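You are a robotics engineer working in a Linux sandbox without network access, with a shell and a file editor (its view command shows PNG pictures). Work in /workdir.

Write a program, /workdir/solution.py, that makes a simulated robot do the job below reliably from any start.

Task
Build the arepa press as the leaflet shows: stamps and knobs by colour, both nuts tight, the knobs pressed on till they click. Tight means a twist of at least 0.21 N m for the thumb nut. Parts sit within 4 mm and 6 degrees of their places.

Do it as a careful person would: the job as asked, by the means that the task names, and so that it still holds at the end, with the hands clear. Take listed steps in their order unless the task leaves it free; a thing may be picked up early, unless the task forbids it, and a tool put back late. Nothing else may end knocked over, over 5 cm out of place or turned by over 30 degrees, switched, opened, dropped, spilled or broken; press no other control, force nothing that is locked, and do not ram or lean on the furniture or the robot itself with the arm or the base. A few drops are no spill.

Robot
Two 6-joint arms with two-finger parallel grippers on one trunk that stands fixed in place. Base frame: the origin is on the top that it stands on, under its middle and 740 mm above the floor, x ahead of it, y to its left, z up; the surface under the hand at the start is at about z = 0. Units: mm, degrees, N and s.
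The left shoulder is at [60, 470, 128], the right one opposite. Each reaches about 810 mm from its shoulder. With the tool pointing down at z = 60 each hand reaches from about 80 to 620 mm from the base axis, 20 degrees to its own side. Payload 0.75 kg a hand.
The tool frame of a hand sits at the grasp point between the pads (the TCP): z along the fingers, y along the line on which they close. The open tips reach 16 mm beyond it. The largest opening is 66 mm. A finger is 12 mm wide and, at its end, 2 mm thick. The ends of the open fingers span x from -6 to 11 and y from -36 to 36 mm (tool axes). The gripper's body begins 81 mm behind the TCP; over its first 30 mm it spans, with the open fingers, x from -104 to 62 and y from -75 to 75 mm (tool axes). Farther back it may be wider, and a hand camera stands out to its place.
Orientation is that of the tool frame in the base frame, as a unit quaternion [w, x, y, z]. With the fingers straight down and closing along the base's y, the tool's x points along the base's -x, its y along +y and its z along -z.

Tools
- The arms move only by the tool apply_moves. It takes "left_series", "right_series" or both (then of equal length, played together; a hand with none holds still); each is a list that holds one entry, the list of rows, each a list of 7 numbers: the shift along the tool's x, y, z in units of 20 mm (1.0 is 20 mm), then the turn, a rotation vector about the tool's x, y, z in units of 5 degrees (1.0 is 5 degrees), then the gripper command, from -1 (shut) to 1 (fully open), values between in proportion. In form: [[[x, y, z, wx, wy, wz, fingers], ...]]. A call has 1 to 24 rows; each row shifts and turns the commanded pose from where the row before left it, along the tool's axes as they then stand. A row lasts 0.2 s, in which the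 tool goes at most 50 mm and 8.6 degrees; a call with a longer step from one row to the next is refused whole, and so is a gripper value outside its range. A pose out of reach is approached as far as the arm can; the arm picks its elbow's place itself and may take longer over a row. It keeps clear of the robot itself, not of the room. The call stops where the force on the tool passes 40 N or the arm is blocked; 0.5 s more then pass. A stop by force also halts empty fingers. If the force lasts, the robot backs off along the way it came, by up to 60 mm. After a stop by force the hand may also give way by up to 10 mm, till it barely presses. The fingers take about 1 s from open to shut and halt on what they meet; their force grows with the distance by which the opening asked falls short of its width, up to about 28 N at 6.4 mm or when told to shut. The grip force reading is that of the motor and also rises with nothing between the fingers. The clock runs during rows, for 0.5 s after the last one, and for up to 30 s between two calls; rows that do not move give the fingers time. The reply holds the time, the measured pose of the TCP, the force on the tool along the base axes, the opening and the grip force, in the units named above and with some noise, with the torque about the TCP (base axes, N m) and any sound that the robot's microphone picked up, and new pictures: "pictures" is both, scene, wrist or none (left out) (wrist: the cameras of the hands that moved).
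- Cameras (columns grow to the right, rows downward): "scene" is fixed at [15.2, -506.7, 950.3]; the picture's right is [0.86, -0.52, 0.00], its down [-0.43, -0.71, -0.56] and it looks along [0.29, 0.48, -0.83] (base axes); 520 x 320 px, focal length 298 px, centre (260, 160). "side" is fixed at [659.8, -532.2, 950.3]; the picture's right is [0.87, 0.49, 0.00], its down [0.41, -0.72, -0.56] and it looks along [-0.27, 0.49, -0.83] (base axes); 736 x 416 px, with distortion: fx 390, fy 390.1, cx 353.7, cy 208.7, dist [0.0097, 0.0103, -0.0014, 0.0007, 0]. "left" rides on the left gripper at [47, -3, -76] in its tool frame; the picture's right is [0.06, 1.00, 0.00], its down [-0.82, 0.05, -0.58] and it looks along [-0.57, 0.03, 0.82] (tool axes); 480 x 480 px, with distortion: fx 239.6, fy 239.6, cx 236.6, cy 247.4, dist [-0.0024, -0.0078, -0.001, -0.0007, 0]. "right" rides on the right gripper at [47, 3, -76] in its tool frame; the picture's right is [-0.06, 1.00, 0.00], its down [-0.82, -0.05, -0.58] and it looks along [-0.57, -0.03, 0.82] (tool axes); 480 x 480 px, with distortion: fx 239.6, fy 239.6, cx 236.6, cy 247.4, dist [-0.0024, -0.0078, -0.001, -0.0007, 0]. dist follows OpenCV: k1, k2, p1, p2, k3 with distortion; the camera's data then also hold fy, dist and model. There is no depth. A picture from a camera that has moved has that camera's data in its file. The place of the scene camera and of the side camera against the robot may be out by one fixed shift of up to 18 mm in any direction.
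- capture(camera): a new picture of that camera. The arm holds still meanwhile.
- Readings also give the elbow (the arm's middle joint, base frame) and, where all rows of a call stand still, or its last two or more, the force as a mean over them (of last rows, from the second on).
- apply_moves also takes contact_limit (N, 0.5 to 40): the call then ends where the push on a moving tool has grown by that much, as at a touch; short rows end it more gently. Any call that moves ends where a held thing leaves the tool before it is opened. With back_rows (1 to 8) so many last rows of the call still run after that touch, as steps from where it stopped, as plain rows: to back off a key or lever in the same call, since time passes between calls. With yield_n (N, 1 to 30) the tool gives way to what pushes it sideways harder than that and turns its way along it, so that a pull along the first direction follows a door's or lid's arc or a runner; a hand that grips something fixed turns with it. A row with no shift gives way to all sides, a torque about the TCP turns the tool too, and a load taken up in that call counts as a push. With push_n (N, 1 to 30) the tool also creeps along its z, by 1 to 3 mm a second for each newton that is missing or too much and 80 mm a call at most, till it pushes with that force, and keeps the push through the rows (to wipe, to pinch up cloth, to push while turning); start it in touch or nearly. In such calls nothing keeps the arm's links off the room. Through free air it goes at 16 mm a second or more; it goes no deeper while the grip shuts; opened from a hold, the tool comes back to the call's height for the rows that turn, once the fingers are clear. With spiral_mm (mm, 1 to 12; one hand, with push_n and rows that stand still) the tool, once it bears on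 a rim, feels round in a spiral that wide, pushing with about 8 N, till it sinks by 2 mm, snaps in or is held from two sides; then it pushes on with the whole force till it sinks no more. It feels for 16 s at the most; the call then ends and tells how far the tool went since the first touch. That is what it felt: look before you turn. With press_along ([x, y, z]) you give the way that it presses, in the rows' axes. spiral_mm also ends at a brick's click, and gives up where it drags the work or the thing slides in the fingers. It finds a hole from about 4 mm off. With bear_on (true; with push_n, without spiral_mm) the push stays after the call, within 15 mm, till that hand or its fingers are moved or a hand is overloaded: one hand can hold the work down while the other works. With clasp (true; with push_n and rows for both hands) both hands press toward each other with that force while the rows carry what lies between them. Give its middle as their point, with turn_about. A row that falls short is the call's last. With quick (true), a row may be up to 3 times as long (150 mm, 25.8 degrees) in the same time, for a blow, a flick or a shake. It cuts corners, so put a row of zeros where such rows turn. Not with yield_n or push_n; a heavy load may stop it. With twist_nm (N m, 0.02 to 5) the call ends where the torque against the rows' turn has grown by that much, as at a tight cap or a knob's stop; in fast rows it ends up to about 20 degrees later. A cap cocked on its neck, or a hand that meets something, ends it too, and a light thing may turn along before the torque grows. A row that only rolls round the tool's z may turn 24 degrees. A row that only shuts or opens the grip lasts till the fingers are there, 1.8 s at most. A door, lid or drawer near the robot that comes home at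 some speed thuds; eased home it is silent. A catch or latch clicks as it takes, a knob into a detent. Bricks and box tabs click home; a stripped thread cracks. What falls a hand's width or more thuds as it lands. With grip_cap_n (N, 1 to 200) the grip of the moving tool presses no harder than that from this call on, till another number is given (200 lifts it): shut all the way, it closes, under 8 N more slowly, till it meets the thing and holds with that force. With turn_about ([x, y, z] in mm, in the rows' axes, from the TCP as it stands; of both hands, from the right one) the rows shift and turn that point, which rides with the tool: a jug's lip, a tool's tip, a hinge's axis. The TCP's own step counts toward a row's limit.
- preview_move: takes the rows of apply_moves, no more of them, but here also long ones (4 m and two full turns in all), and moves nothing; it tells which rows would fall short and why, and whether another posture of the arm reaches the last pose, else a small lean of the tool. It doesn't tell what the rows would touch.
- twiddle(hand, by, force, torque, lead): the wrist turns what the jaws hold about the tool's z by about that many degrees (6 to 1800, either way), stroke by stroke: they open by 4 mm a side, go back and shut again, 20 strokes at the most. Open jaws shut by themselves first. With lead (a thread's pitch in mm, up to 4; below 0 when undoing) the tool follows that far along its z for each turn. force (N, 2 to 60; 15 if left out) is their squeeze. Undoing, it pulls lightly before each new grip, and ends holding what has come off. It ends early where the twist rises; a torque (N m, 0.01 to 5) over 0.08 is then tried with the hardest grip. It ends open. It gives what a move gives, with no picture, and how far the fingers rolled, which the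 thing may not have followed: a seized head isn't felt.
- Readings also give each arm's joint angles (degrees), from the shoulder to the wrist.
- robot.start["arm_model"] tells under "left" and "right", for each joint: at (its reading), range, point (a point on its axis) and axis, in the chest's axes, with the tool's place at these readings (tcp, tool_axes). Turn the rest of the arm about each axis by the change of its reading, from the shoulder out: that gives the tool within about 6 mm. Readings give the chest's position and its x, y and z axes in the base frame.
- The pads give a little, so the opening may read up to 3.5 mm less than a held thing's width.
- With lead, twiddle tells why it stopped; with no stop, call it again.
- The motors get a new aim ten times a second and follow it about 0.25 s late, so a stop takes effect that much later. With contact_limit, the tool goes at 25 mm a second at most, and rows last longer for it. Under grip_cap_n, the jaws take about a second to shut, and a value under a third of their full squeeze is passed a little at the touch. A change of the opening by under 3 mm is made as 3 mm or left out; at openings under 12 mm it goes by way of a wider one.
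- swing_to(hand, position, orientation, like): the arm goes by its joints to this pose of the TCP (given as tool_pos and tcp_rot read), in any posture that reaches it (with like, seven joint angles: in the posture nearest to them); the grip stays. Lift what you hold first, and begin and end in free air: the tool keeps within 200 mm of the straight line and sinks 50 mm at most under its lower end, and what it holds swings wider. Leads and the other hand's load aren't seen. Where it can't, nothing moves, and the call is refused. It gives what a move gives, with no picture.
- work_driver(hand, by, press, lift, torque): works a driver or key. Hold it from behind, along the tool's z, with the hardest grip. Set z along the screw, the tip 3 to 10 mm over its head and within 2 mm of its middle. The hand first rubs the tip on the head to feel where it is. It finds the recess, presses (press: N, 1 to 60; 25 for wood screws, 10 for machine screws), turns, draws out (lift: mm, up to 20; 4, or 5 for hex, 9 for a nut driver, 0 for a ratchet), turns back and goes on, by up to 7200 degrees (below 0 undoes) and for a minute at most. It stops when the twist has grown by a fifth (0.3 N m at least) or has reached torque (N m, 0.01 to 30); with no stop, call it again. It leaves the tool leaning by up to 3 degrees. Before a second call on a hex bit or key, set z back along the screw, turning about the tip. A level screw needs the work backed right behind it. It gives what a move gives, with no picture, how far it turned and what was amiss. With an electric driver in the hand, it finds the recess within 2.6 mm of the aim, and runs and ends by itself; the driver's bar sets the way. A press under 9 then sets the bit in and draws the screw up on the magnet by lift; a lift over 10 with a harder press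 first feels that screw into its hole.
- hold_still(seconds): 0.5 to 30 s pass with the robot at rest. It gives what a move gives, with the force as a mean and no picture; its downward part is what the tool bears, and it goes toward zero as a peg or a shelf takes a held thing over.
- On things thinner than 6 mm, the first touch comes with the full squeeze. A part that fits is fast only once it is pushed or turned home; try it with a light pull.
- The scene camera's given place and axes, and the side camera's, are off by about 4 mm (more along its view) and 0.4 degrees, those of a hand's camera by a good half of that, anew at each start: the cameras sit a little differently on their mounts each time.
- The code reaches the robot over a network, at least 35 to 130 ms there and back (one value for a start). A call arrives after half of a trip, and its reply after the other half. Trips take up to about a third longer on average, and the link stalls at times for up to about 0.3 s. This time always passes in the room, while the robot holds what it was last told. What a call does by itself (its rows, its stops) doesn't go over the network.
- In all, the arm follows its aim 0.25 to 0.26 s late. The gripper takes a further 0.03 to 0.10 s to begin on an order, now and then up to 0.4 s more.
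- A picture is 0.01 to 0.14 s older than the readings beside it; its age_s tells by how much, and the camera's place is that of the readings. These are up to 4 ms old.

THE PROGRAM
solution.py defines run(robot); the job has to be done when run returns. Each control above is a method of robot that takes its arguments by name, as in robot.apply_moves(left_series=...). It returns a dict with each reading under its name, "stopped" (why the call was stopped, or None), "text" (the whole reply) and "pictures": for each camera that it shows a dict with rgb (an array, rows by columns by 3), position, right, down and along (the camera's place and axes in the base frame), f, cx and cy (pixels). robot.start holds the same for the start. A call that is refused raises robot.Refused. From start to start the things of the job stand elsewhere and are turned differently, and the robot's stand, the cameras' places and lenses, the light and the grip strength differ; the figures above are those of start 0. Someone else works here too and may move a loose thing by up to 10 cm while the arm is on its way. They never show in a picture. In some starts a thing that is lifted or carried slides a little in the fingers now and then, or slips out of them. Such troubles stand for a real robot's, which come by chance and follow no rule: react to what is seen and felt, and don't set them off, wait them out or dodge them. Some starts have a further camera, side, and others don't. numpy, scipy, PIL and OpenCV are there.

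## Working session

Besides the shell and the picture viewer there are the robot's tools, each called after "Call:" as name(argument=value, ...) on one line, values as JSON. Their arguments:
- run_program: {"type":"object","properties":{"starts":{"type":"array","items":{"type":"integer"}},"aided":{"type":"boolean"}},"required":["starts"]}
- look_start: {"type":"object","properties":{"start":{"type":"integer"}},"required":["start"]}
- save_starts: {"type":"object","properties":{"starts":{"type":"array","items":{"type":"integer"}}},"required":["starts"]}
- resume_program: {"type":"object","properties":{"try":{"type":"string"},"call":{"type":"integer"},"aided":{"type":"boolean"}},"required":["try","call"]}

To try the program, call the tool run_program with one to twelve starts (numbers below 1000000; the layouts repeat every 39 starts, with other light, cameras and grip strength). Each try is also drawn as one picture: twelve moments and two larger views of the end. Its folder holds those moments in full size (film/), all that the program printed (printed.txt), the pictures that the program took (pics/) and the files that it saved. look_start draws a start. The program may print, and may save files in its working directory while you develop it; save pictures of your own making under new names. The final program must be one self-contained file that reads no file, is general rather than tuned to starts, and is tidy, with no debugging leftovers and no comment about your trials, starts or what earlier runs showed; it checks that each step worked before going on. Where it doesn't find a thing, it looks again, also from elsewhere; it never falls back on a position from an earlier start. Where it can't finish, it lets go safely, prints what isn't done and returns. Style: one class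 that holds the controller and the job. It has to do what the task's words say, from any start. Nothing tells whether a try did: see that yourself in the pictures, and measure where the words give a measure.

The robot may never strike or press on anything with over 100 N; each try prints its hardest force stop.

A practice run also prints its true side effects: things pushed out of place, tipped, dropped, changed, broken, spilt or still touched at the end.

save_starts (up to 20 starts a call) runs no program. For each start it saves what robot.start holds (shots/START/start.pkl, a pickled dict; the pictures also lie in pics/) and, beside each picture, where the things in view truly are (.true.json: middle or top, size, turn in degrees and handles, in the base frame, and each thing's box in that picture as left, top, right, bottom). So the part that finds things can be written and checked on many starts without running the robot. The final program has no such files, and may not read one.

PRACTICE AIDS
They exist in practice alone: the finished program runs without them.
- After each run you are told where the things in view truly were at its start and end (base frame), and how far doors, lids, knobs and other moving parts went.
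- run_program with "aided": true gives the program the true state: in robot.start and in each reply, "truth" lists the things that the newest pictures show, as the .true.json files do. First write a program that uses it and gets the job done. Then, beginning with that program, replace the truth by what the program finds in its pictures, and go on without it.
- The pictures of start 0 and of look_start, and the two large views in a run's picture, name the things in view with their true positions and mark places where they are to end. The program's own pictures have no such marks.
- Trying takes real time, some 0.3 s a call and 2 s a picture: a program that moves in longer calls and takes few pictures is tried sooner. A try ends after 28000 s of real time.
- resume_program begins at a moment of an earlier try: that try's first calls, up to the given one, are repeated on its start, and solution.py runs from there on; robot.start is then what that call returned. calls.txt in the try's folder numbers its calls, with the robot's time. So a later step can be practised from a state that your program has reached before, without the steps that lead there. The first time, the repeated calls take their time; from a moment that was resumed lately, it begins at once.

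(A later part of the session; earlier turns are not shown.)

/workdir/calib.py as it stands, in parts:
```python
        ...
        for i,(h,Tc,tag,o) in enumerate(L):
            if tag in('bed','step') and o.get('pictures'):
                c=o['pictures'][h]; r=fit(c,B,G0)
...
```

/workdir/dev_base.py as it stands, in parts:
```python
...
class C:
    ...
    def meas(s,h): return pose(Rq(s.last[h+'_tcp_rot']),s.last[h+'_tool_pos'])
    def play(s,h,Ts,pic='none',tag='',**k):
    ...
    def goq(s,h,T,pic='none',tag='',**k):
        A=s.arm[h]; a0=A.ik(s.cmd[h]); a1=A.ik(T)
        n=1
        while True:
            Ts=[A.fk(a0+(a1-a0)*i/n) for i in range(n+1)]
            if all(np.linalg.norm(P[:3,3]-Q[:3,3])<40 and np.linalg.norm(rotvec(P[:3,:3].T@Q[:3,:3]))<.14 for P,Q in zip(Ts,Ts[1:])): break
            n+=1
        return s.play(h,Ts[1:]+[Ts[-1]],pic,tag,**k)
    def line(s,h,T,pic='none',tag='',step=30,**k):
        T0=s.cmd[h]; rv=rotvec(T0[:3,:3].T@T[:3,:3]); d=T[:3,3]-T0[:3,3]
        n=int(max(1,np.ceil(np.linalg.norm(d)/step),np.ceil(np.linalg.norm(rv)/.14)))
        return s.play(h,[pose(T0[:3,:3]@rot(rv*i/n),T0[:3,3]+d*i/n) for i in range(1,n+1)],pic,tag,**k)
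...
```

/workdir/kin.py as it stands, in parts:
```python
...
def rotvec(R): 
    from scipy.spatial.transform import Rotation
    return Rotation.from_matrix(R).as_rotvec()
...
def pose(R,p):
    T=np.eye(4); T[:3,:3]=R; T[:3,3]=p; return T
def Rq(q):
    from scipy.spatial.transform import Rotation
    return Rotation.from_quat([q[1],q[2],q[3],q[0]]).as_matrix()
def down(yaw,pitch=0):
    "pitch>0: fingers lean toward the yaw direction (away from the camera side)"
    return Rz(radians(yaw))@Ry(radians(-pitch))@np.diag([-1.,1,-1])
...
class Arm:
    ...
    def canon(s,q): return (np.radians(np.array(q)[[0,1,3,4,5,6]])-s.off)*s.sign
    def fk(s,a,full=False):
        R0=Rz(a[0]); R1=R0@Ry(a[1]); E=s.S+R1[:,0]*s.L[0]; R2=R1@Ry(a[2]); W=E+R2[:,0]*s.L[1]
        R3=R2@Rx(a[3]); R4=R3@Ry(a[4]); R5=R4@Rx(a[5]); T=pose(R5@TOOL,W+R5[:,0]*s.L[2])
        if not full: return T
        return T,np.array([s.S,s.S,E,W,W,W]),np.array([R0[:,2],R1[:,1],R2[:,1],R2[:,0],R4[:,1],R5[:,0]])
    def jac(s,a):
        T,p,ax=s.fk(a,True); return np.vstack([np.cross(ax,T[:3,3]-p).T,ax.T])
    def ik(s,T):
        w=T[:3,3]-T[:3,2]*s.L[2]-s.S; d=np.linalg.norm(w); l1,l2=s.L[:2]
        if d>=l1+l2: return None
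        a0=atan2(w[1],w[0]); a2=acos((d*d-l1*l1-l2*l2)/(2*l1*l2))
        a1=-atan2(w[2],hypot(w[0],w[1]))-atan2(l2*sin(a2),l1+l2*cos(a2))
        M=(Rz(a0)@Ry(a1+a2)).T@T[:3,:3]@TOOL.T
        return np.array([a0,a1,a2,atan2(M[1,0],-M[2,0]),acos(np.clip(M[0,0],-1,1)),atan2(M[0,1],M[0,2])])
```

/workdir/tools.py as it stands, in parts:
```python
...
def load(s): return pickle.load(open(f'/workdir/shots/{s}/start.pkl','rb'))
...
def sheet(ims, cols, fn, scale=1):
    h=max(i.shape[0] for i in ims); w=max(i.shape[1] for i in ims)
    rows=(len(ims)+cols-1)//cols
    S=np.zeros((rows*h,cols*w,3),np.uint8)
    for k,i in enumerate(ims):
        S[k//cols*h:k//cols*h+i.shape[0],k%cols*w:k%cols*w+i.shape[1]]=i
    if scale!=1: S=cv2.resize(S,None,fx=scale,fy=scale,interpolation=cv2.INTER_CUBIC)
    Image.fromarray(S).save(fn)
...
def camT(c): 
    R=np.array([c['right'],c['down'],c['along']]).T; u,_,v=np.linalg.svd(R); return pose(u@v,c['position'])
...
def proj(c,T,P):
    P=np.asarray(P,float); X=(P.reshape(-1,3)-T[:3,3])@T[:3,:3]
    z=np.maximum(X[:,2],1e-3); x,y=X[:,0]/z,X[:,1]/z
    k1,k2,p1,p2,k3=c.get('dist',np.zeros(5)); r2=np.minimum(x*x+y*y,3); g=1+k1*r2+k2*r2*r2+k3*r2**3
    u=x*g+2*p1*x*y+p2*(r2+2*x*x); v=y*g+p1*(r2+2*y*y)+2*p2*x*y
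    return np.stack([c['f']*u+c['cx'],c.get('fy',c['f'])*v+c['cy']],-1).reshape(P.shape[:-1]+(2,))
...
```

View /workdir/tmp/a.png

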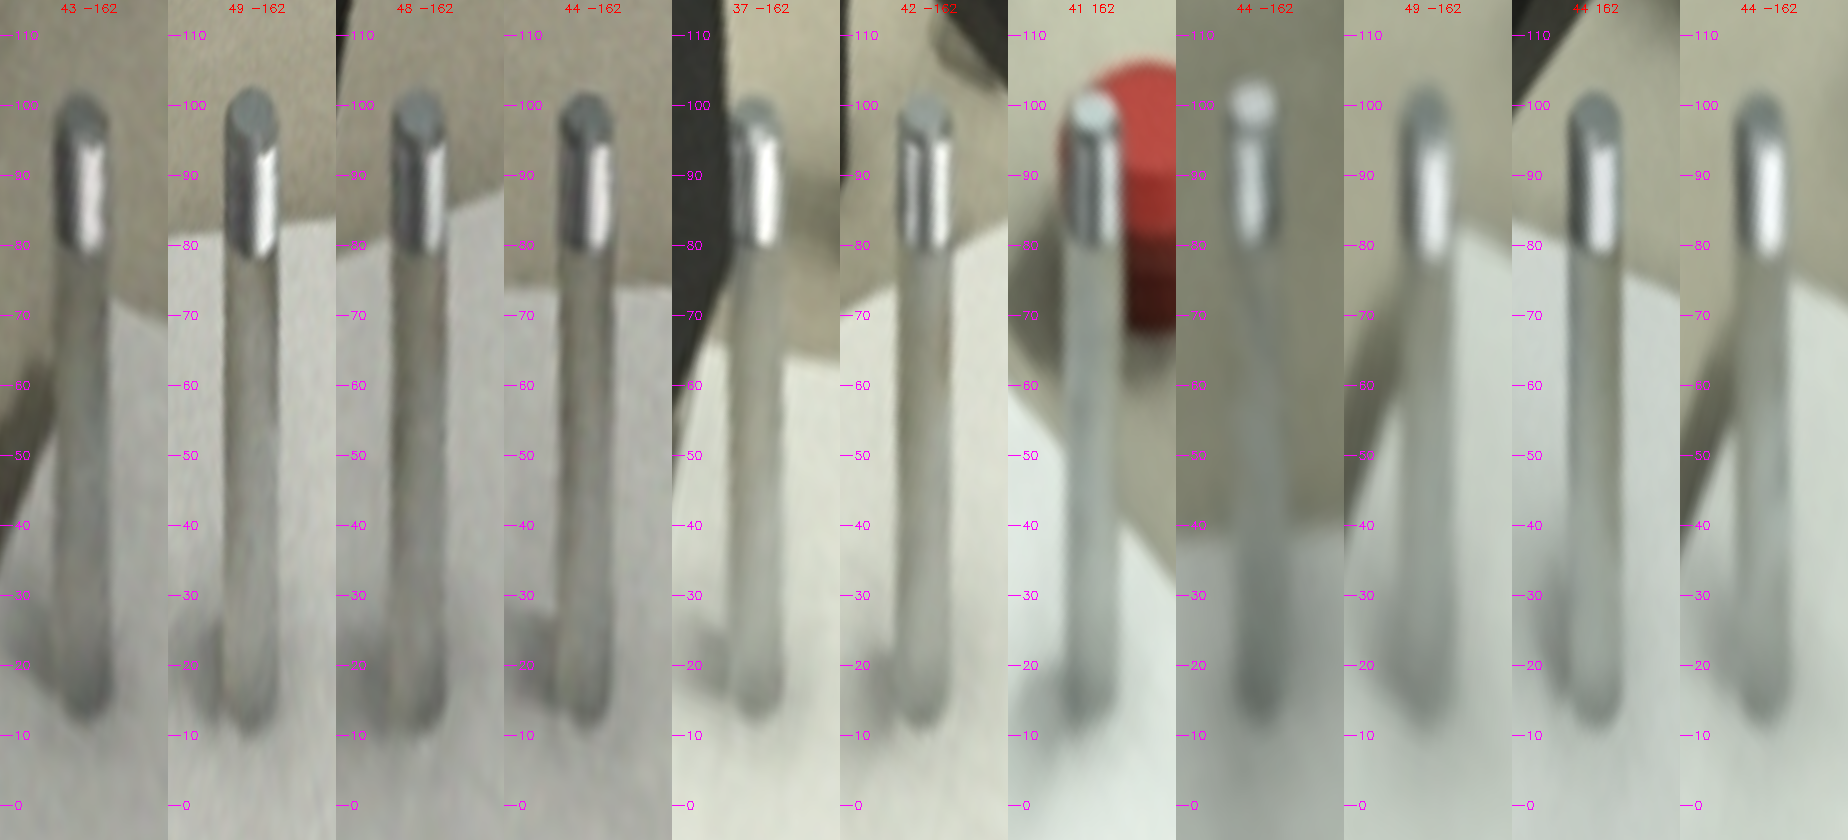

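```bash
cd /workdir; cat > c3.py <<'E'
from tools import *
for s in (0,8,31):
    st,L=pickle.load(open(f'runs/004_start{s}/log.pkl','rb'))
    for h in('left','right'):
        A=Arm(st['arm_model'][h],np.array([0,0,128.])); E=[];Tq=[];D=[];prev=None;G=[]
        W=[l for l in L if l[0]==h]
        for _,T,tag,o in W:
            a=A.canon(o[h+'_joint angles']); ac=A.ik(T); J=A.jac(a); tau=J.T@np.r_[np.array(o[h+'_contact_force'])/1000,o[h+'_wrist_torque']]
            E.append(np.degrees(ac-a)); Tq.append(tau); D.append(np.degrees(ac-prev) if prev is not None else np.zeros(6)); prev=ac; G.append(J[2]/1000)
        E,Tq,D,G=map(np.array,(E,Tq,D,G)); st_=np.array([l[2]=='step' for l in W])
        print(s,h)
        for j in range(6):
            k=abs(D[:,j])>4
            x=np.linalg.lstsq(np.c_[np.sign(D[k,j]),np.ones(k.sum())],E[k,j],rcond=None)[0] if k.sum()>3 else [0,0]; r=E[k,j]-np.sign(D[k,j])*x[0]-x[1]
            y=np.linalg.lstsq(np.c_[Tq[:,j],np.ones(len(E))],E[:,j],rcond=None)[0]; r2=E[:,j]-Tq[:,j]*y[0]-y[1]
            print('  j',j,'lag,bias',np.array(x),'res %.2f'%r.std(),'| deg/Nm',y,'res %.2f'%r2.std(),'| steps',E[st_][j*10:j*10+10,j])
E
python c3.py
```

```text
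0 left
  j 0 lag,bias [0.07 0.19] res 0.23 | deg/Nm [-0.08  0.25] res 0.20 | steps [0.63 0.43 0.43 0.23 0.13 0.23 0.23 0.23 0.13 0.03]
  j 1 lag,bias [ 0.86 -0.47] res 0.38 | deg/Nm [-0.05 -0.73] res 0.83 | steps [ 0.14  0.54  0.24 -0.06 -0.36 -0.66 -0.96 -1.26 -1.56 -2.06]
  j 2 lag,bias [ 0.44 -0.06] res 0.41 | deg/Nm [-0.07  0.05] res 0.44 | steps [-0.36  0.14  0.14 -0.26 -0.56 -0.76 -0.56 -0.46 -0.66 -0.66]
  j 3 lag,bias [ 0.11 -0.6 ] res 0.17 | deg/Nm [-0.03 -0.58] res 0.32 | steps [-0.44 -0.34 -0.54 -0.84 -1.04 -0.84 -0.64 -0.84 -0.94 -0.84]
  j 4 lag,bias [0.31 0.1 ] res 0.37 | deg/Nm [ 0.01 -0.08] res 0.39 | steps [ 0.46  0.36  0.56 -0.04  0.06 -0.24 -0.54 -0.34  0.06 -0.54]
  j 5 lag,bias [0.12 0.05] res 0.25 | deg/Nm [-2.89  0.03] res 0.25 | steps [ 0.13  0.33  0.43  0.13 -0.17 -0.07 -0.07 -0.17 -0.17  0.03]
0 right
  j 0 lag,bias [-0.04  0.39] res 0.59 | deg/Nm [0.16 0.29] res 0.45 | steps [ 0.25  0.05  0.15 -0.05  0.15 -0.05 -0.05  0.15 -0.15 -0.05]
  j 1 lag,bias [0.92 0.11] res 0.38 | deg/Nm [-0.11 -0.1 ] res 0.81 | steps [ 0.22  1.22  1.12  0.82  0.52  0.22 -0.08 -0.38 -0.68 -1.08]
  j 2 lag,bias [ 0.39 -0.43] res 0.51 | deg/Nm [-0.07 -0.35] res 0.41 | steps [ 0.18 -0.02 -0.02 -0.42 -0.72 -0.82 -0.42 -0.62 -0.42 -0.52]
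  j 3 lag,bias [ 0.13 -0.1 ] res 0.26 | deg/Nm [-0.25 -0.26] res 0.39 | steps [ 0.08  0.08  0.08 -0.22 -0.52 -0.12 -0.42 -0.22 -0.52 -0.42]
  j 4 lag,bias [0.25 0.23] res 0.37 | deg/Nm [0.  0.1] res 0.35 | steps [ 0.19 -0.01 -0.01 -0.31 -0.41 -0.41 -0.31 -0.11 -0.41 -0.51]
  j 5 lag,bias [0.12 0.32] res 0.62 | deg/Nm [-2.43  0.44] res 0.51 | steps [ 0.6  0.8  0.6  0.2  0.2 -0.1 -0.1 -0.  -0.   0.3]
8 left
  j 0 lag,bias [0.08 0.07] res 0.24 | deg/Nm [-0.04  0.08] res 0.18 | steps [ 0.26  0.16  0.16 -0.04  0.06  0.06 -0.14 -0.04 -0.04 -0.04]
  j 1 lag,bias [ 0.96 -0.7 ] res 0.44 | deg/Nm [ 0.06 -1.35] res 1.09 | steps [-0.23 -0.23 -0.63 -1.53 -1.83 -2.13 -2.43 -2.73 -3.03 -2.53]
  j 2 lag,bias [0.3  0.26] res 0.59 | deg/Nm [-0.04  1.07] res 0.95 | steps [2.84 2.44 2.54 2.24 2.34 2.74 2.44 1.94 2.14 2.44]
  j 3 lag,bias [ 0.21 -0.35] res 0.27 | deg/Nm [-0.86 -0.26] res 0.32 | steps [-0.03 -0.03 -0.13 -0.53 -0.43 -0.53 -0.83 -0.73 -0.63 -0.53]
  j 4 lag,bias [ 0.26 -0.11] res 0.43 | deg/Nm [ 0.02 -0.57] res 0.59 | steps [-0.13 -0.93 -1.03 -0.33 -0.83 -0.83 -1.13 -0.83 -1.13 -1.13]
  j 5 lag,bias [0.18 0.03] res 0.28 | deg/Nm [-1.16  0.  ] res 0.24 | steps [ 0.02  0.12  0.22 -0.08 -0.08 -0.38 -0.48 -0.28 -0.08 -0.28]
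8 right
  j 0 lag,bias [0.02 0.39] res 0.46 | deg/Nm [-0.06  0.38] res 0.30 | steps [0.54 0.44 0.54 0.14 0.14 0.14 0.24 0.24 0.24 0.04]
  j 1 lag,bias [0.93 0.08] res 0.44 | deg/Nm [-0.09 -0.3 ] res 0.90 | steps [-0.02  0.68  0.98  0.68  0.38  0.08 -0.22 -0.52 -0.82 -1.32]
  j 2 lag,bias [ 0.55 -0.4 ] res 0.33 | deg/Nm [-0.12 -0.26] res 0.26 | steps [ 0.16  0.26  0.46  0.06 -0.24 -0.54 -0.34 -0.44 -0.44 -0.74]
  j 3 lag,bias [ 0.08 -0.33] res 0.26 | deg/Nm [ 0.1 -0.6] res 0.34 | steps [-0.34 -0.24 -0.54 -0.74 -1.04 -0.84 -0.54 -0.84 -0.54 -0.64]
  j 4 lag,bias [0.33 0.12] res 0.29 | deg/Nm [ 0.08 -0.07] res 0.32 | steps [ 0.36  0.16 -0.14 -0.44 -0.74 -0.44 -0.34 -0.64 -0.34 -0.84]
  j 5 lag,bias [0.16 0.38] res 0.47 | deg/Nm [-3.29  0.45] res 0.37 | steps [0.82 0.92 0.82 0.52 0.42 0.12 0.02 0.02 0.22 0.32]
31 left
  j 0 lag,bias [0.12 0.1 ] res 0.23 | deg/Nm [-0.03  0.05] res 0.19 | steps [ 0.13  0.13  0.23 -0.07 -0.07 -0.17 -0.07 -0.07  0.03 -0.07]
  j 1 lag,bias [ 0.92 -0.82] res 0.48 | deg/Nm [-0.03 -0.82] res 0.79 | steps [-0.12  0.68  0.78  0.18 -0.12 -0.42 -0.72 -1.02 -1.32 -1.42]
  j 2 lag,bias [0.4  0.09] res 0.53 | deg/Nm [-0.08 -0.05] res 0.40 | steps [-0.12  0.18  0.28 -0.12 -0.42 -0.62 -0.42 -0.12 -0.12 -0.42]
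  j 3 lag,bias [ 0.22 -0.34] res 0.20 | deg/Nm [-0.24 -0.21] res 0.31 | steps [ 0.2 -0.2 -0.  -0.6 -0.4 -0.6 -0.7 -0.5 -0.4 -0.7]
  j 4 lag,bias [ 0.38 -0.08] res 0.33 | deg/Nm [ 0.03 -0.09] res 0.36 | steps [ 0.37  0.07  0.37  0.07 -0.33 -0.63 -0.33 -0.43 -0.63 -0.53]
  j 5 lag,bias [0.27 0.03] res 0.32 | deg/Nm [-2.15  0.04] res 0.29 | steps [ 0.01  0.01  0.11 -0.19 -0.19 -0.49 -0.29 -0.19 -0.09 -0.59]
31 right
  j 0 lag,bias [ 0.05 -0.59] res 0.42 | deg/Nm [-0.17 -0.69] res 0.44 | steps [-0.17 -0.37 -0.17 -0.47 -0.67 -0.87 -0.87 -0.97 -0.77 -1.07]
  j 1 lag,bias [ 0.72 -0.3 ] res 0.59 | deg/Nm [-0.09 -0.64] res 0.82 | steps [-0.56  0.14  0.14 -0.16 -0.46 -0.76 -1.06 -1.36 -1.66 -1.46]
  j 2 lag,bias [ 0.63 -0.69] res 0.49 | deg/Nm [-0.13 -0.61] res 0.37 | steps [-0.02 -0.52 -0.62 -0.92 -0.52 -0.72 -0.92 -0.62 -0.72 -1.12]
  j 3 lag,bias [0.23 1.22] res 0.21 | deg/Nm [0.06 1.01] res 0.30 | steps [1.26 1.26 1.26 0.96 0.76 1.06 0.86 0.76 0.66 0.66]
  j 4 lag,bias [0.41 0.23] res 0.31 | deg/Nm [0.06 0.14] res 0.36 | steps [ 0.54  0.84  0.44  0.04  0.04 -0.16 -0.36 -0.36 -0.36 -0.06]
  j 5 lag,bias [ 0.1  -0.66] res 0.48 | deg/Nm [-2.46 -0.7 ] res 0.49 | steps [-0.37 -0.47 -0.57 -0.87 -0.67 -0.97 -0.67 -0.97 -1.07 -0.87]
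```

```bash
cd /workdir; cat > c4.py <<'E'
from tools import *
ims=[]
for s,idx in ((8,(186,192,216,222)),(0,None),(31,None)):
    st,L=pickle.load(open(f'runs/004_start{s}/log.pkl','rb'))
    if idx is None: idx=[i for i,l in enumerate(L) if 'ring' in l[2]][2::4]
    for i in idx:
        h,T,tag,o=L[i]; c=o['pictures'][h]
        if 'ring' in tag:
            f=c['rgb'][100:260,155:315].astype(np.float32); b=cv2.GaussianBlur((f[...,2]-f[...,0])/(f.mean(-1)+20),(0,0),.8); b=np.clip((b-np.median(b))*700+80,0,255)
            ims+=[f.astype(np.uint8),np.repeat(b[...,None],3,2).astype(np.uint8)]
sheet(ims,5,'tmp/a.png',2)
E
python c4.py
```

```text
(no output)
```

View /workdir/tmp/a.png

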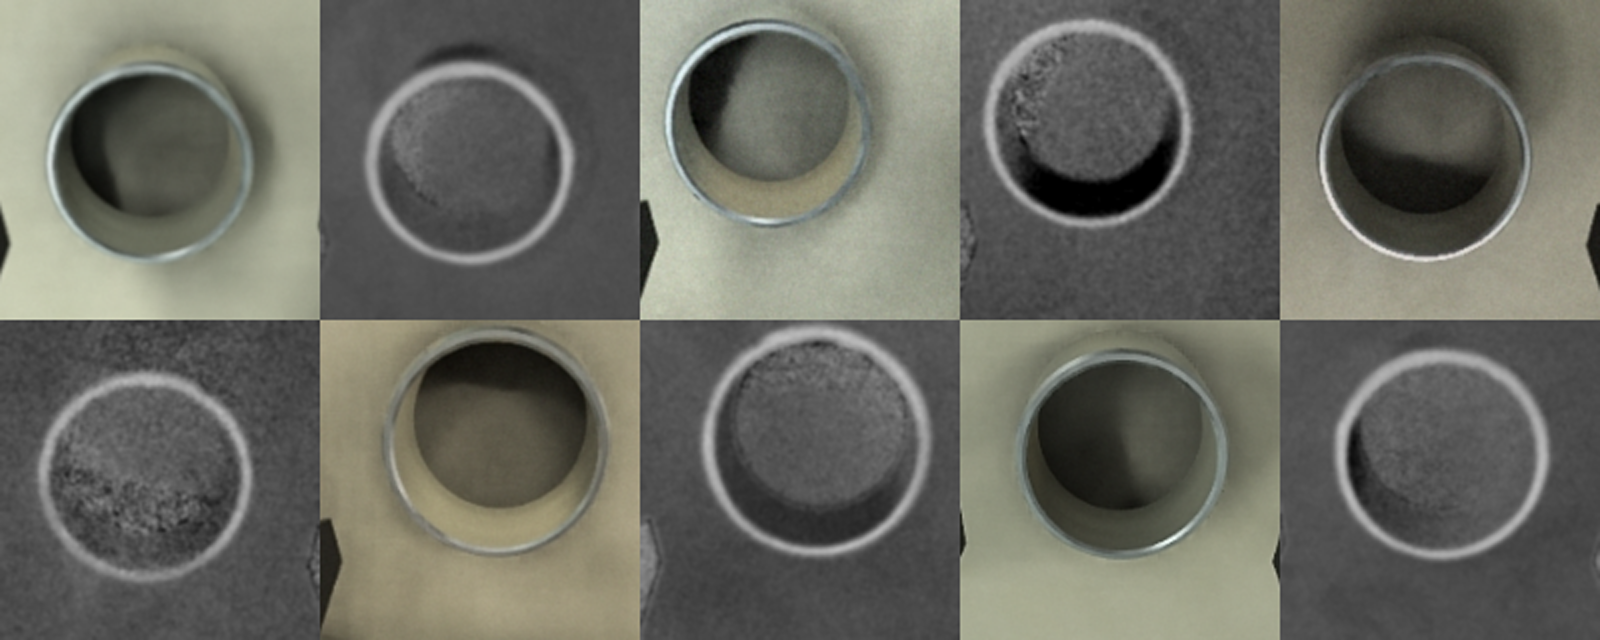

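```bash
cd /workdir; cat > c3.py <<'E'
from tools import *
for s in (0,8,31):
    st,L=pickle.load(open(f'runs/004_start{s}/log.pkl','rb'))
    for h in('left','right'):
        A=Arm(st['arm_model'][h],np.array([0,0,128.])); E=[];Tq=[]
        for _,T,tag,o in [l for l in L if l[0]==h and l[2]=='step']:
            a=A.canon(o[h+'_joint angles']); ac=A.ik(T); J=A.jac(a); tau=J.T@np.r_[np.array(o[h+'_contact_force'])/1000,o[h+'_wrist_torque']]
            E.append(np.degrees(ac-a)); Tq.append(tau)
        E,Tq=np.array(E),np.array(Tq)
        print(s,h,np.degrees(a),'Nm/rad',np.array([np.polyfit(np.radians(E[:,j]),Tq[:,j],1)[0] for j in range(6)]),'range',Tq.min(0),Tq.max(0))
        if s==31: print(np.c_[E[10:20,1],Tq[10:20,1],E[20:30,2],Tq[20:30,2],E[40:50,4],Tq[40:50,4],E[:10,0],Tq[:10,0]])
E
python c3.py
cat >> dev_base.py <<'E'
    def am(s,h):
        A=s.arm[h]; a=A.canon(s.last[h+'_joint angles']); T=A.fk(a); M=s.meas(h); J=A.jac(a)
        W=np.array([1/.12]*3+[1/.0012]*3); e=np.r_[M[:3,3]-T[:3,3],rotvec(M[:3,:3]@T[:3,:3].T)]
        return a+np.linalg.lstsq(np.vstack([J*W[:,None],np.eye(6)/.001]),np.r_[e*W,np.zeros(6)],rcond=None)[0]
    BAND=np.radians([.1,1.0,.42,.25,.3,.2])
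    def servo(s,h,T,pic='none',hold=0):
        A=s.arm[h]; a=s.am(h); t=A.ik(T); lag=s.lag.setdefault(h,np.zeros(6))
        d=t-a; want=np.where(abs(d)>np.radians([.02,.04,.04,.08,.08,.1]),np.sign(d)*np.maximum(s.BAND,np.sign(d)*lag),lag)
        s.cmd[h]=A.fk(a+lag); N=A.fk(t+want)
        n=int(max(1,np.ceil(np.linalg.norm(N[:3,3]-s.cmd[h][:3,3])/25),np.ceil(abs(d).max()/.1)))
        s.play(h,[A.fk(a+lag+(t+want-a-lag)*i/n) for i in range(1,n+1)]+[N]*hold,pic,'servo')
        b=s.am(h); s.lag[h]=np.clip(t+want-b,-1.6*s.BAND-.002,1.6*s.BAND+.002)
        return s.meas(h)[:3,3]-T[:3,3],np.degrees(b-t),np.degrees(t+want-b)
    lag={}
E
cat > e.py <<'E'
def run(robot):
    c=C(robot); rng=np.random.default_rng(1)
    home={'left':pose(down(-10),[300,470,250]),'right':pose(down(10),[300,-470,250])}
    for h in home: c.goq(h,home[h])
    for h,sg in (('right',-1),('left',1)):
      for k in range(3):
        p=np.array([380,sg*rng.uniform(40,150),200]); R=down(-sg*rng.uniform(0,90),20)
        print('target',p)
        for i in range(5): print('  s',*c.servo(h,pose(R,p),hold=k%2))
        for dz in (10,6,4,3,3,2,2,2):
            p=p-[0,0,dz]; print('  d',*c.servo(h,pose(R,p),hold=k%2))
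      c.goq(h,home[h])
    c.goq('right',pose(down(0),[250,-150,250]))
    c.goq('left',pose(down(-90,55),[250,90,290]),'both','grip')
    c.g['right']=-1; c.goq('right',pose(down(0),[250,-150,250])); c.goq('right',pose(down(0),[250,-150,250]),'both','grip');  c.g['right']=1
    c.goq('right',pose(down(90),[250,-150,250]),'both','grip');c.goq('right',pose(down(90),[250,-150,250]),'both','grip')
    c.goq('left',home['left'])
    for p,y,pt in (([440,-200,200],30,20),([480,-200,90],20,20),([500,-190,60],20,30),([440,-230,80],45,30)): c.goq('right',pose(down(y,pt),p),'wrist','nut')
    pickle.dump((robot.start,c.log),open('log.pkl','wb'))
E
cat kin.py dev_base.py e.py > solution.py
```

```text
0 left [-59.3  -54.38  41.19   3.42 102.06 -49.24] Nm/rad [  -9.84  -42.09  -16.22  -10.94 -209.37   -2.98] range [-0.53 -1.91 -4.87 -0.25 -3.85 -0.06] [0.74 3.   5.06 0.28 3.39 0.06]
0 right [ 47.61 -69.5   81.42  18.86  62.96 -51.26] Nm/rad [ -59.66  -94.88 -372.04  -21.42 -163.97   -2.37] range [-1.42 -2.36 -4.69 -0.6  -3.03 -0.08] [0.43 3.14 3.04 0.47 1.08 0.07]
8 left [-59.31 -37.9   21.11  -4.97  98.86  28.04] Nm/rad [-109.38   -2.99   46.2   -18.46 -145.14   -1.08] range [-1.02 -3.06 -5.76 -0.38 -5.81 -0.09] [0.81 3.98 5.72 0.33 5.07 0.07]
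8 right [ 19.01 -73.78  81.37  15.06  77.38 -67.16] Nm/rad [ -27.14  -76.83 -463.74   10.44  -64.72   -2.69] range [-1.14 -1.28 -4.93 -0.64 -3.06 -0.05] [0.47 2.9  3.08 0.56 1.18 0.08]
31 left [-58.21 -78.99  80.5   -7.87  70.66  23.65] Nm/rad [ -97.54  -50.37 -361.67  -31.   -116.13   -2.62] range [-0.85 -1.68 -4.14 -0.37 -2.74 -0.08] [0.94 2.65 2.93 0.38 1.23 0.11]
[[-0.12  1.27 -0.12 -3.78  0.37 -1.04  0.13  0.18]
 [ 0.68 -1.68  0.18 -4.14  0.07  0.31  0.13 -0.16]
 [ 0.78 -1.38  0.28 -3.73  0.37 -1.38  0.23  0.37]
 [ 0.18 -0.01 -0.12 -2.77  0.07 -0.78 -0.07  0.83]
 [-0.12  0.17 -0.42 -0.47 -0.33 -1.01 -0.07  0.75]
 [-0.42  0.63 -0.62  1.66 -0.63  0.93 -0.17  0.65]
 [-0.72  1.83 -0.42  2.48 -0.33 -1.15 -0.07  0.69]
 [-1.02  0.71 -0.12  1.96 -0.43 -0.71 -0.07  0.46]
 [-1.32  2.03 -0.12  2.6  -0.63  0.78  0.03  0.94]
 [-1.42  1.9  -0.42  1.48 -0.53 -0.36 -0.07  0.16]]
31 right [ 51.8  -75.29  72.79  -0.18  98.66  12.35] Nm/rad [  -8.95  -10.88 -432.61  -10.31 -134.34   -2.46] range [-0.37 -0.67 -4.35 -0.31 -2.74 -0.07] [0.57 2.2  3.06 0.31 1.43 0.06]
[[-0.56 -0.43 -0.02 -4.35  0.54 -0.33 -0.17  0.  ]
 [ 0.14  0.05 -0.52 -4.21  0.84 -1.28 -0.37  0.03]
 [ 0.14  0.35 -0.62 -3.97  0.44  0.47 -0.17 -0.18]
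 [-0.16  0.58 -0.92  1.01  0.04  0.47 -0.47  0.24]
 [-0.46  0.18 -0.52  2.9   0.04 -0.27 -0.67  0.18]
 [-0.76 -0.45 -0.72  2.71 -0.16  0.81 -0.87  0.24]
 [-1.06  0.22 -0.92  2.51 -0.36  1.28 -0.87  0.29]
 [-1.36 -0.09 -0.62  3.06 -0.36  0.69 -0.97  0.06]
 [-1.66  1.   -0.72  2.95 -0.36  0.39 -0.77  0.33]
 [-1.46 -0.01 -1.12  2.48 -0.06 -0.19 -1.07  0.41]]
```

Call:
run_program(starts=[31])

```text
start 31: the program ran to its end; ended at 115 s after 93 calls; force stops 0; side effects: none; picture: runs/005_start31/film.png
truly, at the start (base frame, mm): arepa press bed middle [326.0, -63.0, 52.0], turned -87.0 degrees; mould ring middle [47.0, -261.0, 14.0], turned 132.0 degrees; yellow dough stamp middle [192.0, -413.0, 56.0], turned -30.0 degrees; mould ring middle [283.0, 411.0, 14.0], turned 135.0 degrees; red dough stamp middle [69.0, 234.0, 56.0], turned 26.0 degrees; mould ring middle [257.0, -297.0, 14.0], turned 177.0 degrees; green dough stamp middle [270.0, -519.0, 56.0], turned -178.0 degrees; mould ring middle [64.0, 109.0, 14.0], turned -89.0 degrees; blue dough stamp middle [228.0, 226.0, 56.0], turned 164.0 degrees; guide bridge middle [134.0, -79.0, 18.0], turned 90.0 degrees; spacer sleeve middle [435.0, -29.0, 28.0], turned 101.0 degrees; spacer sleeve middle [350.0, -316.0, 28.0], turned 70.0 degrees; yellow palm knob middle [483.0, 228.0, 15.0], turned 17.0 degrees; red palm knob middle [352.0, -496.0, 15.0], turned -122.0 degrees; green palm knob middle [395.0, 165.0, 15.0], turned -1.0 degrees; blue palm knob middle [455.0, -329.0, 15.0], turned -109.0 degrees
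truly, at the end (base frame, mm): arepa press bed middle [326.0, -63.0, 52.0], turned -87.0 degrees; mould ring middle [47.0, -261.0, 14.0], turned 132.0 degrees; yellow dough stamp middle [192.0, -413.0, 56.0], turned -30.0 degrees; mould ring middle [283.0, 411.0, 14.0], turned 135.0 degrees; red dough stamp middle [69.0, 234.0, 56.0], turned 26.0 degrees; mould ring middle [257.0, -297.0, 14.0], turned 177.0 degrees; green dough stamp middle [270.0, -519.0, 56.0], turned -178.0 degrees; mould ring middle [64.0, 109.0, 14.0], turned -89.0 degrees; blue dough stamp middle [228.0, 226.0, 56.0], turned 164.0 degrees; guide bridge middle [134.0, -79.0, 18.0], turned 90.0 degrees; spacer sleeve middle [435.0, -29.0, 28.0], turned 101.0 degrees; spacer sleeve middle [350.0, -316.0, 28.0], turned 70.0 degrees; yellow palm knob middle [483.0, 228.0, 15.0], turned 17.0 degrees; red palm knob middle [352.0, -496.0, 15.0], turned -122.0 degrees; green palm knob middle [395.0, 165.0, 15.0], turned -1.0 degrees; blue palm knob middle [455.0, -329.0, 15.0], turned -109.0 degrees
.22  0.33  0.36  0.4   0.07 -0.28] [ 0.32 -1.33  0.06 -0.65 -0.37  0.48]
  s [-1.2  -1.16  0.  ] [-0.15 -0.15  0.23 -0.09 -0.34  0.02] [ 0.42 -1.18 -0.65 -0.42 -0.03  0.42]
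  s [ 1.3   1.04 -0.3 ] [ 0.06  0.18 -0.19  0.33  0.26  0.02] [ 0.22  0.82 -0.47 -0.08  0.04  0.39]
  s [ 0.1   0.24 -1.9 ] [-0.01  0.17  0.1   0.1   0.01  0.13] [-0.09 -1.17  0.32 -0.35 -0.31  0.26]
  d [-1.    0.04 -2.6 ] [-0.07  0.04  0.4  -0.04 -0.21 -0.43] [-0.02 -1.2   0.02 -0.31 -0.1   0.23]
  d [ 0.5   1.44 -2.5 ] [ 0.06  0.05  0.4   0.24 -0.17  0.05] [ 0.04  0.95  0.02  0.01 -0.13  0.17]
  d [-0.1   1.64 -2.8 ] [ 0.03 -0.02  0.54  0.2  -0.23 -0.39] [-0.13  0.96 -0.12 -0.45 -0.07  0.19]
  d [ 0.1  -1.36 -1.7 ] [-0.08  0.24 -0.03  0.   -0.22 -0.3 ] [-0.06  0.76 -0.39 -0.45 -0.08  0.5 ]
  d [-1.4   0.04 -4.2 ] [-0.08  0.18  0.46 -0.11 -0.21  0.14] [ 0.18 -1.18 -0.04 -0.34 -0.09  0.29]
  d [ 1.7   0.44 -1.4 ] [ 0.11  0.13  0.13  0.26 -0.33 -0.1 ] [ 0.07 -1.3  -0.55 -0.01  0.03 -0.1 ]
  d [ 0.    2.94 -3.3 ] [ 0.11 -0.17  0.89  0.27 -0.38 -0.14] [-0.21 -1.13 -0.47 -0.52  0.41  0.04]
  d [-2.2   0.84 -3.  ] [-0.17  0.03  0.45  0.01  0.1  -0.13] [-0.05  0.97 -0.92 -0.53  0.31  0.17]
target [380.   122.89 200.  ]
  s [-1.2  -0.09 -1.9 ] [-0.15 -0.11  0.5   0.09 -0.4  -0.49] [ 0.25 -0.89 -0.08 -0.61  0.1   0.69]
  s [-0.6   0.21 -1.4 ] [ 0.2   0.06  0.14 -0.62  0.03  0.51] [ 0.05  0.94 -0.56  0.1   0.27 -0.07]
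  s [ 0.6   1.01 -1.5 ] [ 0.06  0.08  0.12  0.19 -0.01  0.31] [-0.16 -1.08 -0.69  0.06  0.27 -0.51]
  s [-0.8   0.11  1.  ] [-0.07 -0.13 -0.01  0.01  0.14 -0.23] [-0.09 -0.95 -0.68 -0.26  0.13 -0.2 ]
  s [ 0.1  -2.29  2.5 ] [-0.15 -0.1  -0.19 -0.08 -0.36 -0.35] [ 0.25  1.1  -0.48 -0.18  0.06  0.55]
  d [ 0.   -1.09 -2.9 ] [-0.1   0.25  0.2   0.04 -0.4   0.2 ] [ 0.35  0.85  0.22 -0.21  0.1   0.24]
  d [ 0.1   0.31 -1.8 ] [ 0.13  0.1   0.18 -0.26 -0.13  0.21] [ 0.14 -1.1   0.24  0.05 -0.17 -0.41]
  d [ 0.2   1.01 -0.9 ] [ 0.15 -0.15  0.41 -0.14 -0.37  0.2 ] [-0.25 -0.94  0.01  0.39  0.07 -0.62]
  d [-0.7   1.71 -1.4 ] [ 0.01 -0.29  0.67  0.2  -0.4  -0.03] [-0.26  1.29 -0.25  0.19  0.1  -0.41]
  d [-1.1   0.41 -4.1 ] [-0.08  0.3   0.23  0.04  0.09 -0.02] [-0.18  0.99 -0.65 -0.29 -0.39 -0.39]
  d [-0.2   0.91 -2.4 ] [ 0.12  0.03  0.39 -0.17 -0.24 -0.1 ] [-0.02 -1.03  0.03 -0.12 -0.15 -0.29]
  d [0.9  0.11 0.8 ] [ 0.14 -0.19  0.21 -0.16 -0.49  0.21] [-0.24  1.19 -0.63  0.41  0.19 -0.01]
  d [ 0.3   2.91 -6.  ] [ 0.06  0.32  0.55  0.55 -0.09  0.01] [-0.3   0.87 -0.13 -0.14  0.39 -0.21]
```

```bash
cd /workdir; head -30 runs/005_start31/printed.txt; python -c "
from tools import *
st,L=pickle.load(open('runs/005_start31/log.pkl','rb'))
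G=[l for l in L if l[2]=='grip']; N=[l for l in L if l[2]=='nut']
print([list(g[3]['pictures']) for g in G])
sheet([G[0][3]['pictures']['left']['rgb'],G[1][3]['pictures']['right']['rgb'],G[3][3]['pictures'].get('left',G[3][3]['pictures']['right'])['rgb'],G[3][3]['pictures']['scene']['rgb'][:,:480]]+[l[3]['pictures']['right']['rgb'] for l in N],4,'tmp/a.png')
"
```

```text
target [380.  -96.3 200. ]
  s [-1.5 -0.1 -8.3] [ 0.45  0.62  0.38 -0.9   0.04  0.81] [-0.35  0.38 -0.8   1.15 -0.34 -1.01]
  s [-1.1  3.9 -4.5] [ 0.24  0.8  -0.33  0.47 -0.   -0.46] [-0.51 -1.8  -0.46  0.05 -0.34  0.03]
  s [ 0.1  1.1 -0.5] [ 0.11  0.16 -0.14 -0.06 -0.08  0.1 ] [-0.39 -1.88  0.56 -0.19 -0.26  0.1 ]
  s [-0.1 -1.9  0.6] [-0.13 -0.32  0.33 -0.07 -0.02  0.01] [-0.15 -1.4   0.23 -0.12  0.32  0.09]
  s [-0.4 -1.6 -4.1] [-0.08  0.24  0.29 -0.08  0.22 -0.1 ] [ 0.18  0.76 -0.71 -0.04  0.1   0.19]
  d [-1.7  0.3 -1.9] [ 0.16  0.18  0.01 -0.01  0.31 -0.02] [ 0.02 -1.18  0.41  0.26 -0.61 -0.18]
  d [-1.6  0.6 -1.6] [ 0.18  0.05  0.2  -0.   -0.04 -0.17] [-0.28 -1.23  0.22  0.26 -0.56 -0.03]
  d [-0.2  0.2 -0.1] [ 0.03 -0.01  0.04  0.02 -0.05  0.05] [-0.3  -1.22  0.38  0.24 -0.5  -0.08]
  d [ 0.4 -1.2 -4.2] [-0.15  0.06  0.7   0.1  -0.6  -0.4 ] [-0.12  0.94 -0.28  0.14  0.1   0.2 ]
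  d [-0.5 -0.6 -4.1] [-0.05  0.24  0.38  0.14 -0.17 -0.07] [ 0.15  0.71 -0.8   0.    0.27  0.27]
  d [1.6 0.1 0.2] [-0.05  0.2  -0.36 -0.22  0.11  0.02] [ 0.2  -1.2  -0.42 -0.03 -0.41  0.25]
  d [-0.1  0.6 -0.7] [ 0.01  0.15 -0.09  0.15  0.04 -0.29] [ 0.19 -1.36  0.51  0.1  -0.45  0.09]
  d [-0.5  0.  -0.7] [ 0.15  0.11 -0.1  -0.31  0.21 -0.09] [ 0.05 -1.46  0.61  0.06 -0.66  0.29]
target [380.   -55.86 200.  ]
  s [ 1.1  -1.84 -6.7 ] [-0.14  0.37  0.54 -0.21 -0.17 -0.09] [ 0.24  0.63 -0.96 -0.04  0.47  0.39]
  s [-1.    0.46 -1.  ] [ 0.08  0.34 -0.42  0.06  0.59  0.34] [ 0.16 -1.34 -0.37  0.19 -0.12  0.05]
  s [ 0.6   0.66 -2.4 ] [-0.02  0.38 -0.17  0.05  0.05  0.08] [-0.08 -1.72  0.59  0.14 -0.35 -0.28]
  s [-0.1   0.06 -0.9 ] [-0.03  0.07  0.07  0.12 -0.03 -0.43] [ 0.13 -1.78  0.52  0.02 -0.32  0.15]
  s [-0.1  -0.24  1.3 ] [ 0.11 -0.2   0.06 -0.35 -0.08  0.19] [ 0.02 -1.51 -0.48  0.1  -0.24  0.01]
  d [-1.3   0.56 -2.  ] [ 0.16  0.09  0.2  -0.02 -0.08 -0.09] [-0.26  0.91  0.22  0.27 -0.22 -0.11]
  d [-0.1  -0.24 -0.5 ] [ 0.01  0.03  0.02 -0.06  0.04 -0.03] [-0.26 -1.03  0.4   0.33 -0.34 -0.17]
  d [ 0.3  -1.24 -0.9 ] [-0.12  0.01  0.1  -0.02  0.13 -0.16] [-0.14 -1.04  0.32  0.34 -0.48 -0.04]
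  d [-0.4  -0.14  0.4 ] [ 0.05 -0.05 -0.02 -0.08  0.11 -0.07] [ 0.05 -1.    0.44  0.42 -0.59  0.03]
  d [-0.9   0.36 -2.9 ] [ 0.03  0.11  0.37  0.23 -0.29  0.1 ] [-0.13  0.89  0.07  0.2  -0.29 -0.08]
  d [ 0.   -0.84 -2.  ] [ 0.01  0.07  0.2  -0.21 -0.02  0.17] [-0.14 -1.07 -0.62 -0.04 -0.27 -0.37]
  d [ 0.5  -0.34 -0.8 ] [-0.01  0.04  0.07 -0.15 -0.09 -0.35] [-0.13 -1.11  0.35  0.4  -0.21 -0.03]
  d [-0.1  -0.24 -1.5 ] [-0.01 -0.02  0.31  0.03 -0.3  -0.04] [-0.11 -1.09  0.11  0.37 -0.    0.24]
target [380.  -74.3 200. ]
  s [ 0.2  0.  -3.4] [-0.03  0.15  0.41  0.02 -0.44 -0.18] [ 0.13 -1.24  0.01 -0.27  0.14  0.42]
[['scene', 'left'], ['scene', 'right'], ['scene', 'right'], ['scene', 'right']]
```

View /workdir/tmp/a.png

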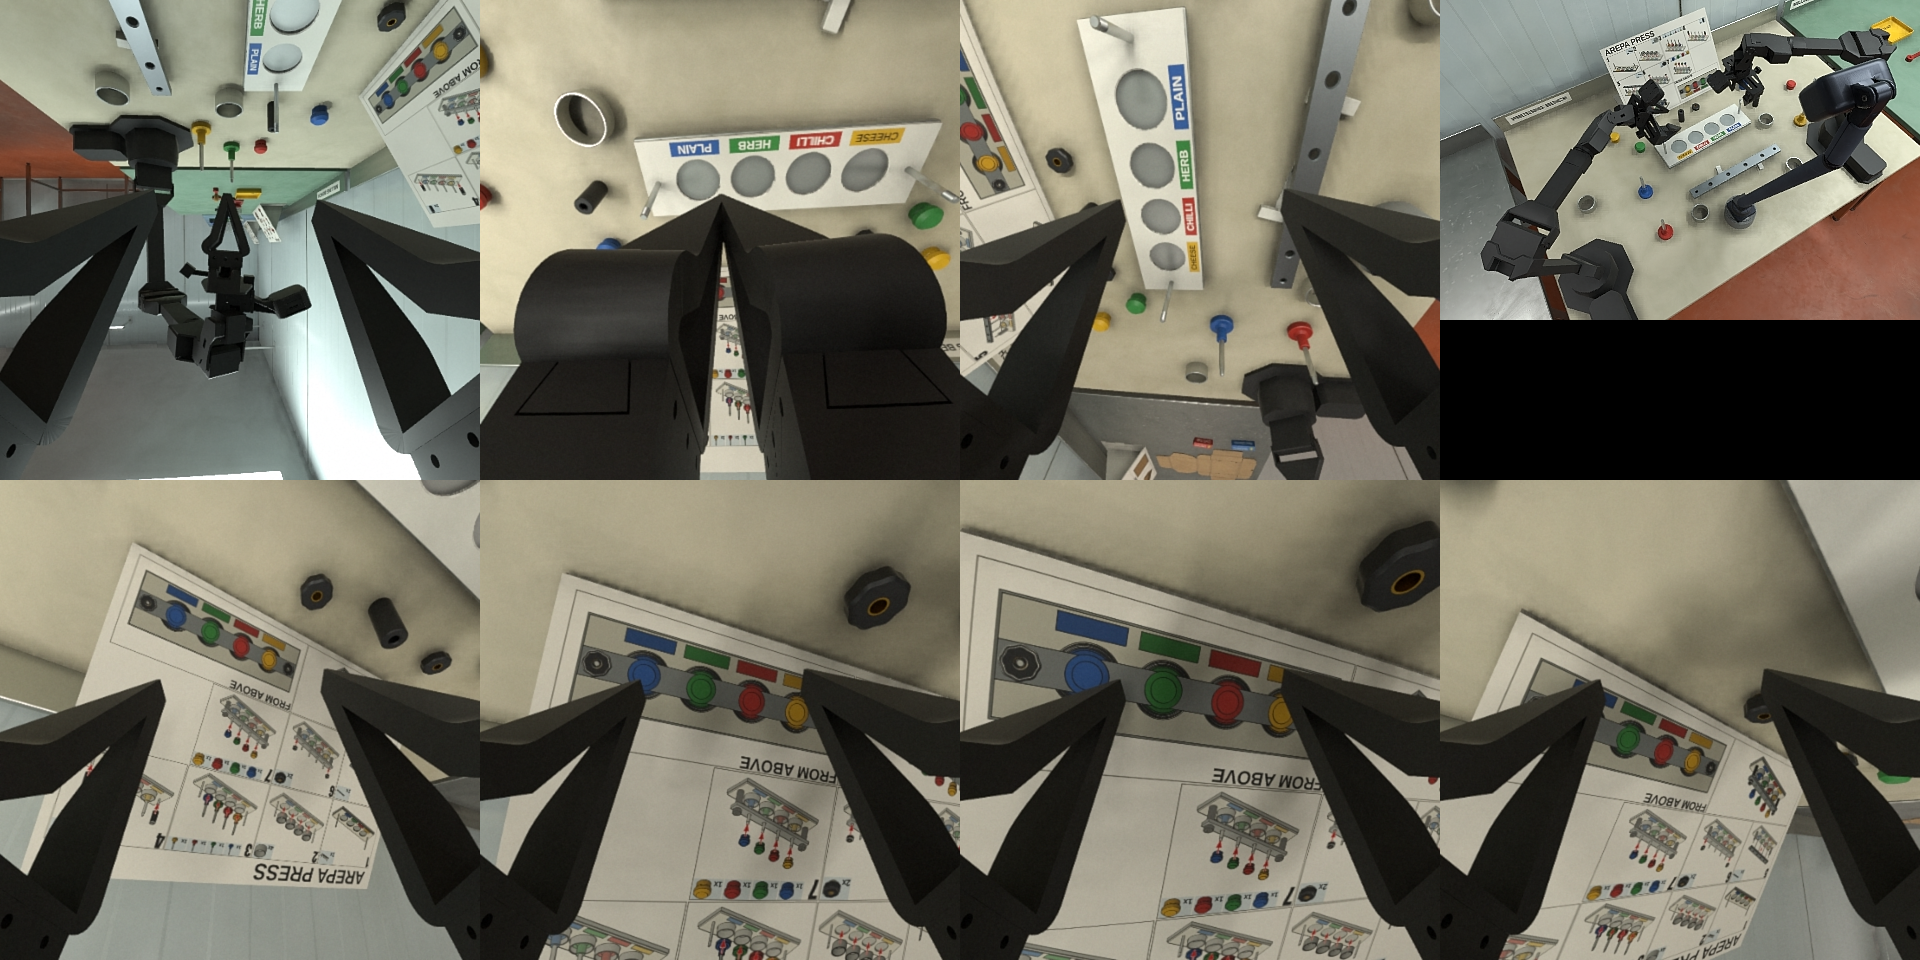

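```bash
cd /workdir; cat > e.py <<'E'
def run(robot):
    c=C(robot); rng=np.random.default_rng(1)
    home={'left':pose(down(-10),[300,470,250]),'right':pose(down(10),[300,-470,250])}
    for h in home: c.goq(h,home[h])
    h='right'; A=c.arm[h]
    c.goq(h,pose(down(50,20),[400,-40,170]))
    for j,st,n in ((0,.04,16),(1,.2,20),(2,.1,18),(3,.1,16),(4,.1,18),(5,.15,12)):
        a=A.ik(c.cmd[h]); a[j]+=radians(2); c.play(h,[A.fk(a)]); a0=c.am(h); p0=c.meas(h)[:3,3]; J=A.jac(a0)
        for sg in (-1,1):
            out=[];oth=[];tq=[]
            for i in range(n):
                a=A.ik(c.cmd[h]); a[j]+=radians(sg*st); o=c.play(h,[A.fk(a)])
                d=c.meas(h)[:3,3]-p0; v=J[:3,j]
                x=d@v/(v@v) if j<5 else c.am(h)[5]-a0[5]
                out.append(degrees(x)); oth.append(np.linalg.norm(d-v*x)); tq.append((J.T@np.r_[np.array(o[h+'_contact_force'])/1000,o[h+'_wrist_torque']])[j])
            print(j,sg*st,np.array(out)); print('    other mm',np.array(oth).round(1)); print('    tq',np.array(tq))
    for i in range(4):
        o=robot.hold_still(seconds=2); print(o[h+'_tool_pos'],o[h+'_contact_force'],o[h+'_wrist_torque'])
    c.last=o
    c.goq(h,pose(down(50,20),[150,-200,170])); c.g[h]=-1
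    c.goq(h,pose(down(50,20),[330,-150,150]))
    c.goq(h,pose(down(50,20),[330,-180,150]))
    print(c.last['text'])
    for z in range(60,-40,-10):
        o=c.line(h,pose(down(50,20),[335,-70,z]) if z<60 else pose(down(50,20),[335,-70,130])); a=c.am(h)
        print(z,o[h+'_tool_pos'],o[h+'_contact_force'],o[h+'_wrist_torque'],np.degrees(A.ik(c.cmd[h])-a),A.jac(a).T@np.r_[np.array(o[h+'_contact_force'])/1000,o[h+'_wrist_torque']])
        if o['stopped']: break
    print(o['text'])
E
cat kin.py dev_base.py e.py > solution.py
python -c "
from tools import *
st,L=pickle.load(open('runs/005_start31/log.pkl','rb'))
G=[l for l in L if l[2]=='grip']; o=G[0][3]; c=o['pictures']['left']; T=pose(Rq(o['right_tcp_rot']),o['right_tool_pos'])
X,Z=np.meshgrid(np.arange(-160,160,.33),np.arange(-300,50,.33))
uv=proj(c,camT(c),np.stack([X,0*X,Z],-1)@T[:3,:3].T+T[:3,3]).astype(np.float32); im=cv2.remap(c['rgb'],uv[...,0],uv[...,1],cv2.INTER_CUBIC)
im=(255*(im/255.)**.6).astype(np.uint8)
for x in range(-160,160,20): cv2.line(im,(int((x+160)*3.03),0),(int((x+160)*3.03),1100),(255,0,255) if x==0 else (0,200,200))
for z in range(-300,50,20): cv2.line(im,(0,int((z+300)*3.03)),(1000,int((z+300)*3.03)),(255,0,255) if z==0 else (0,200,200))
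sheet([im],1,'tmp/a.png')
"
```

```text
(no output)
```

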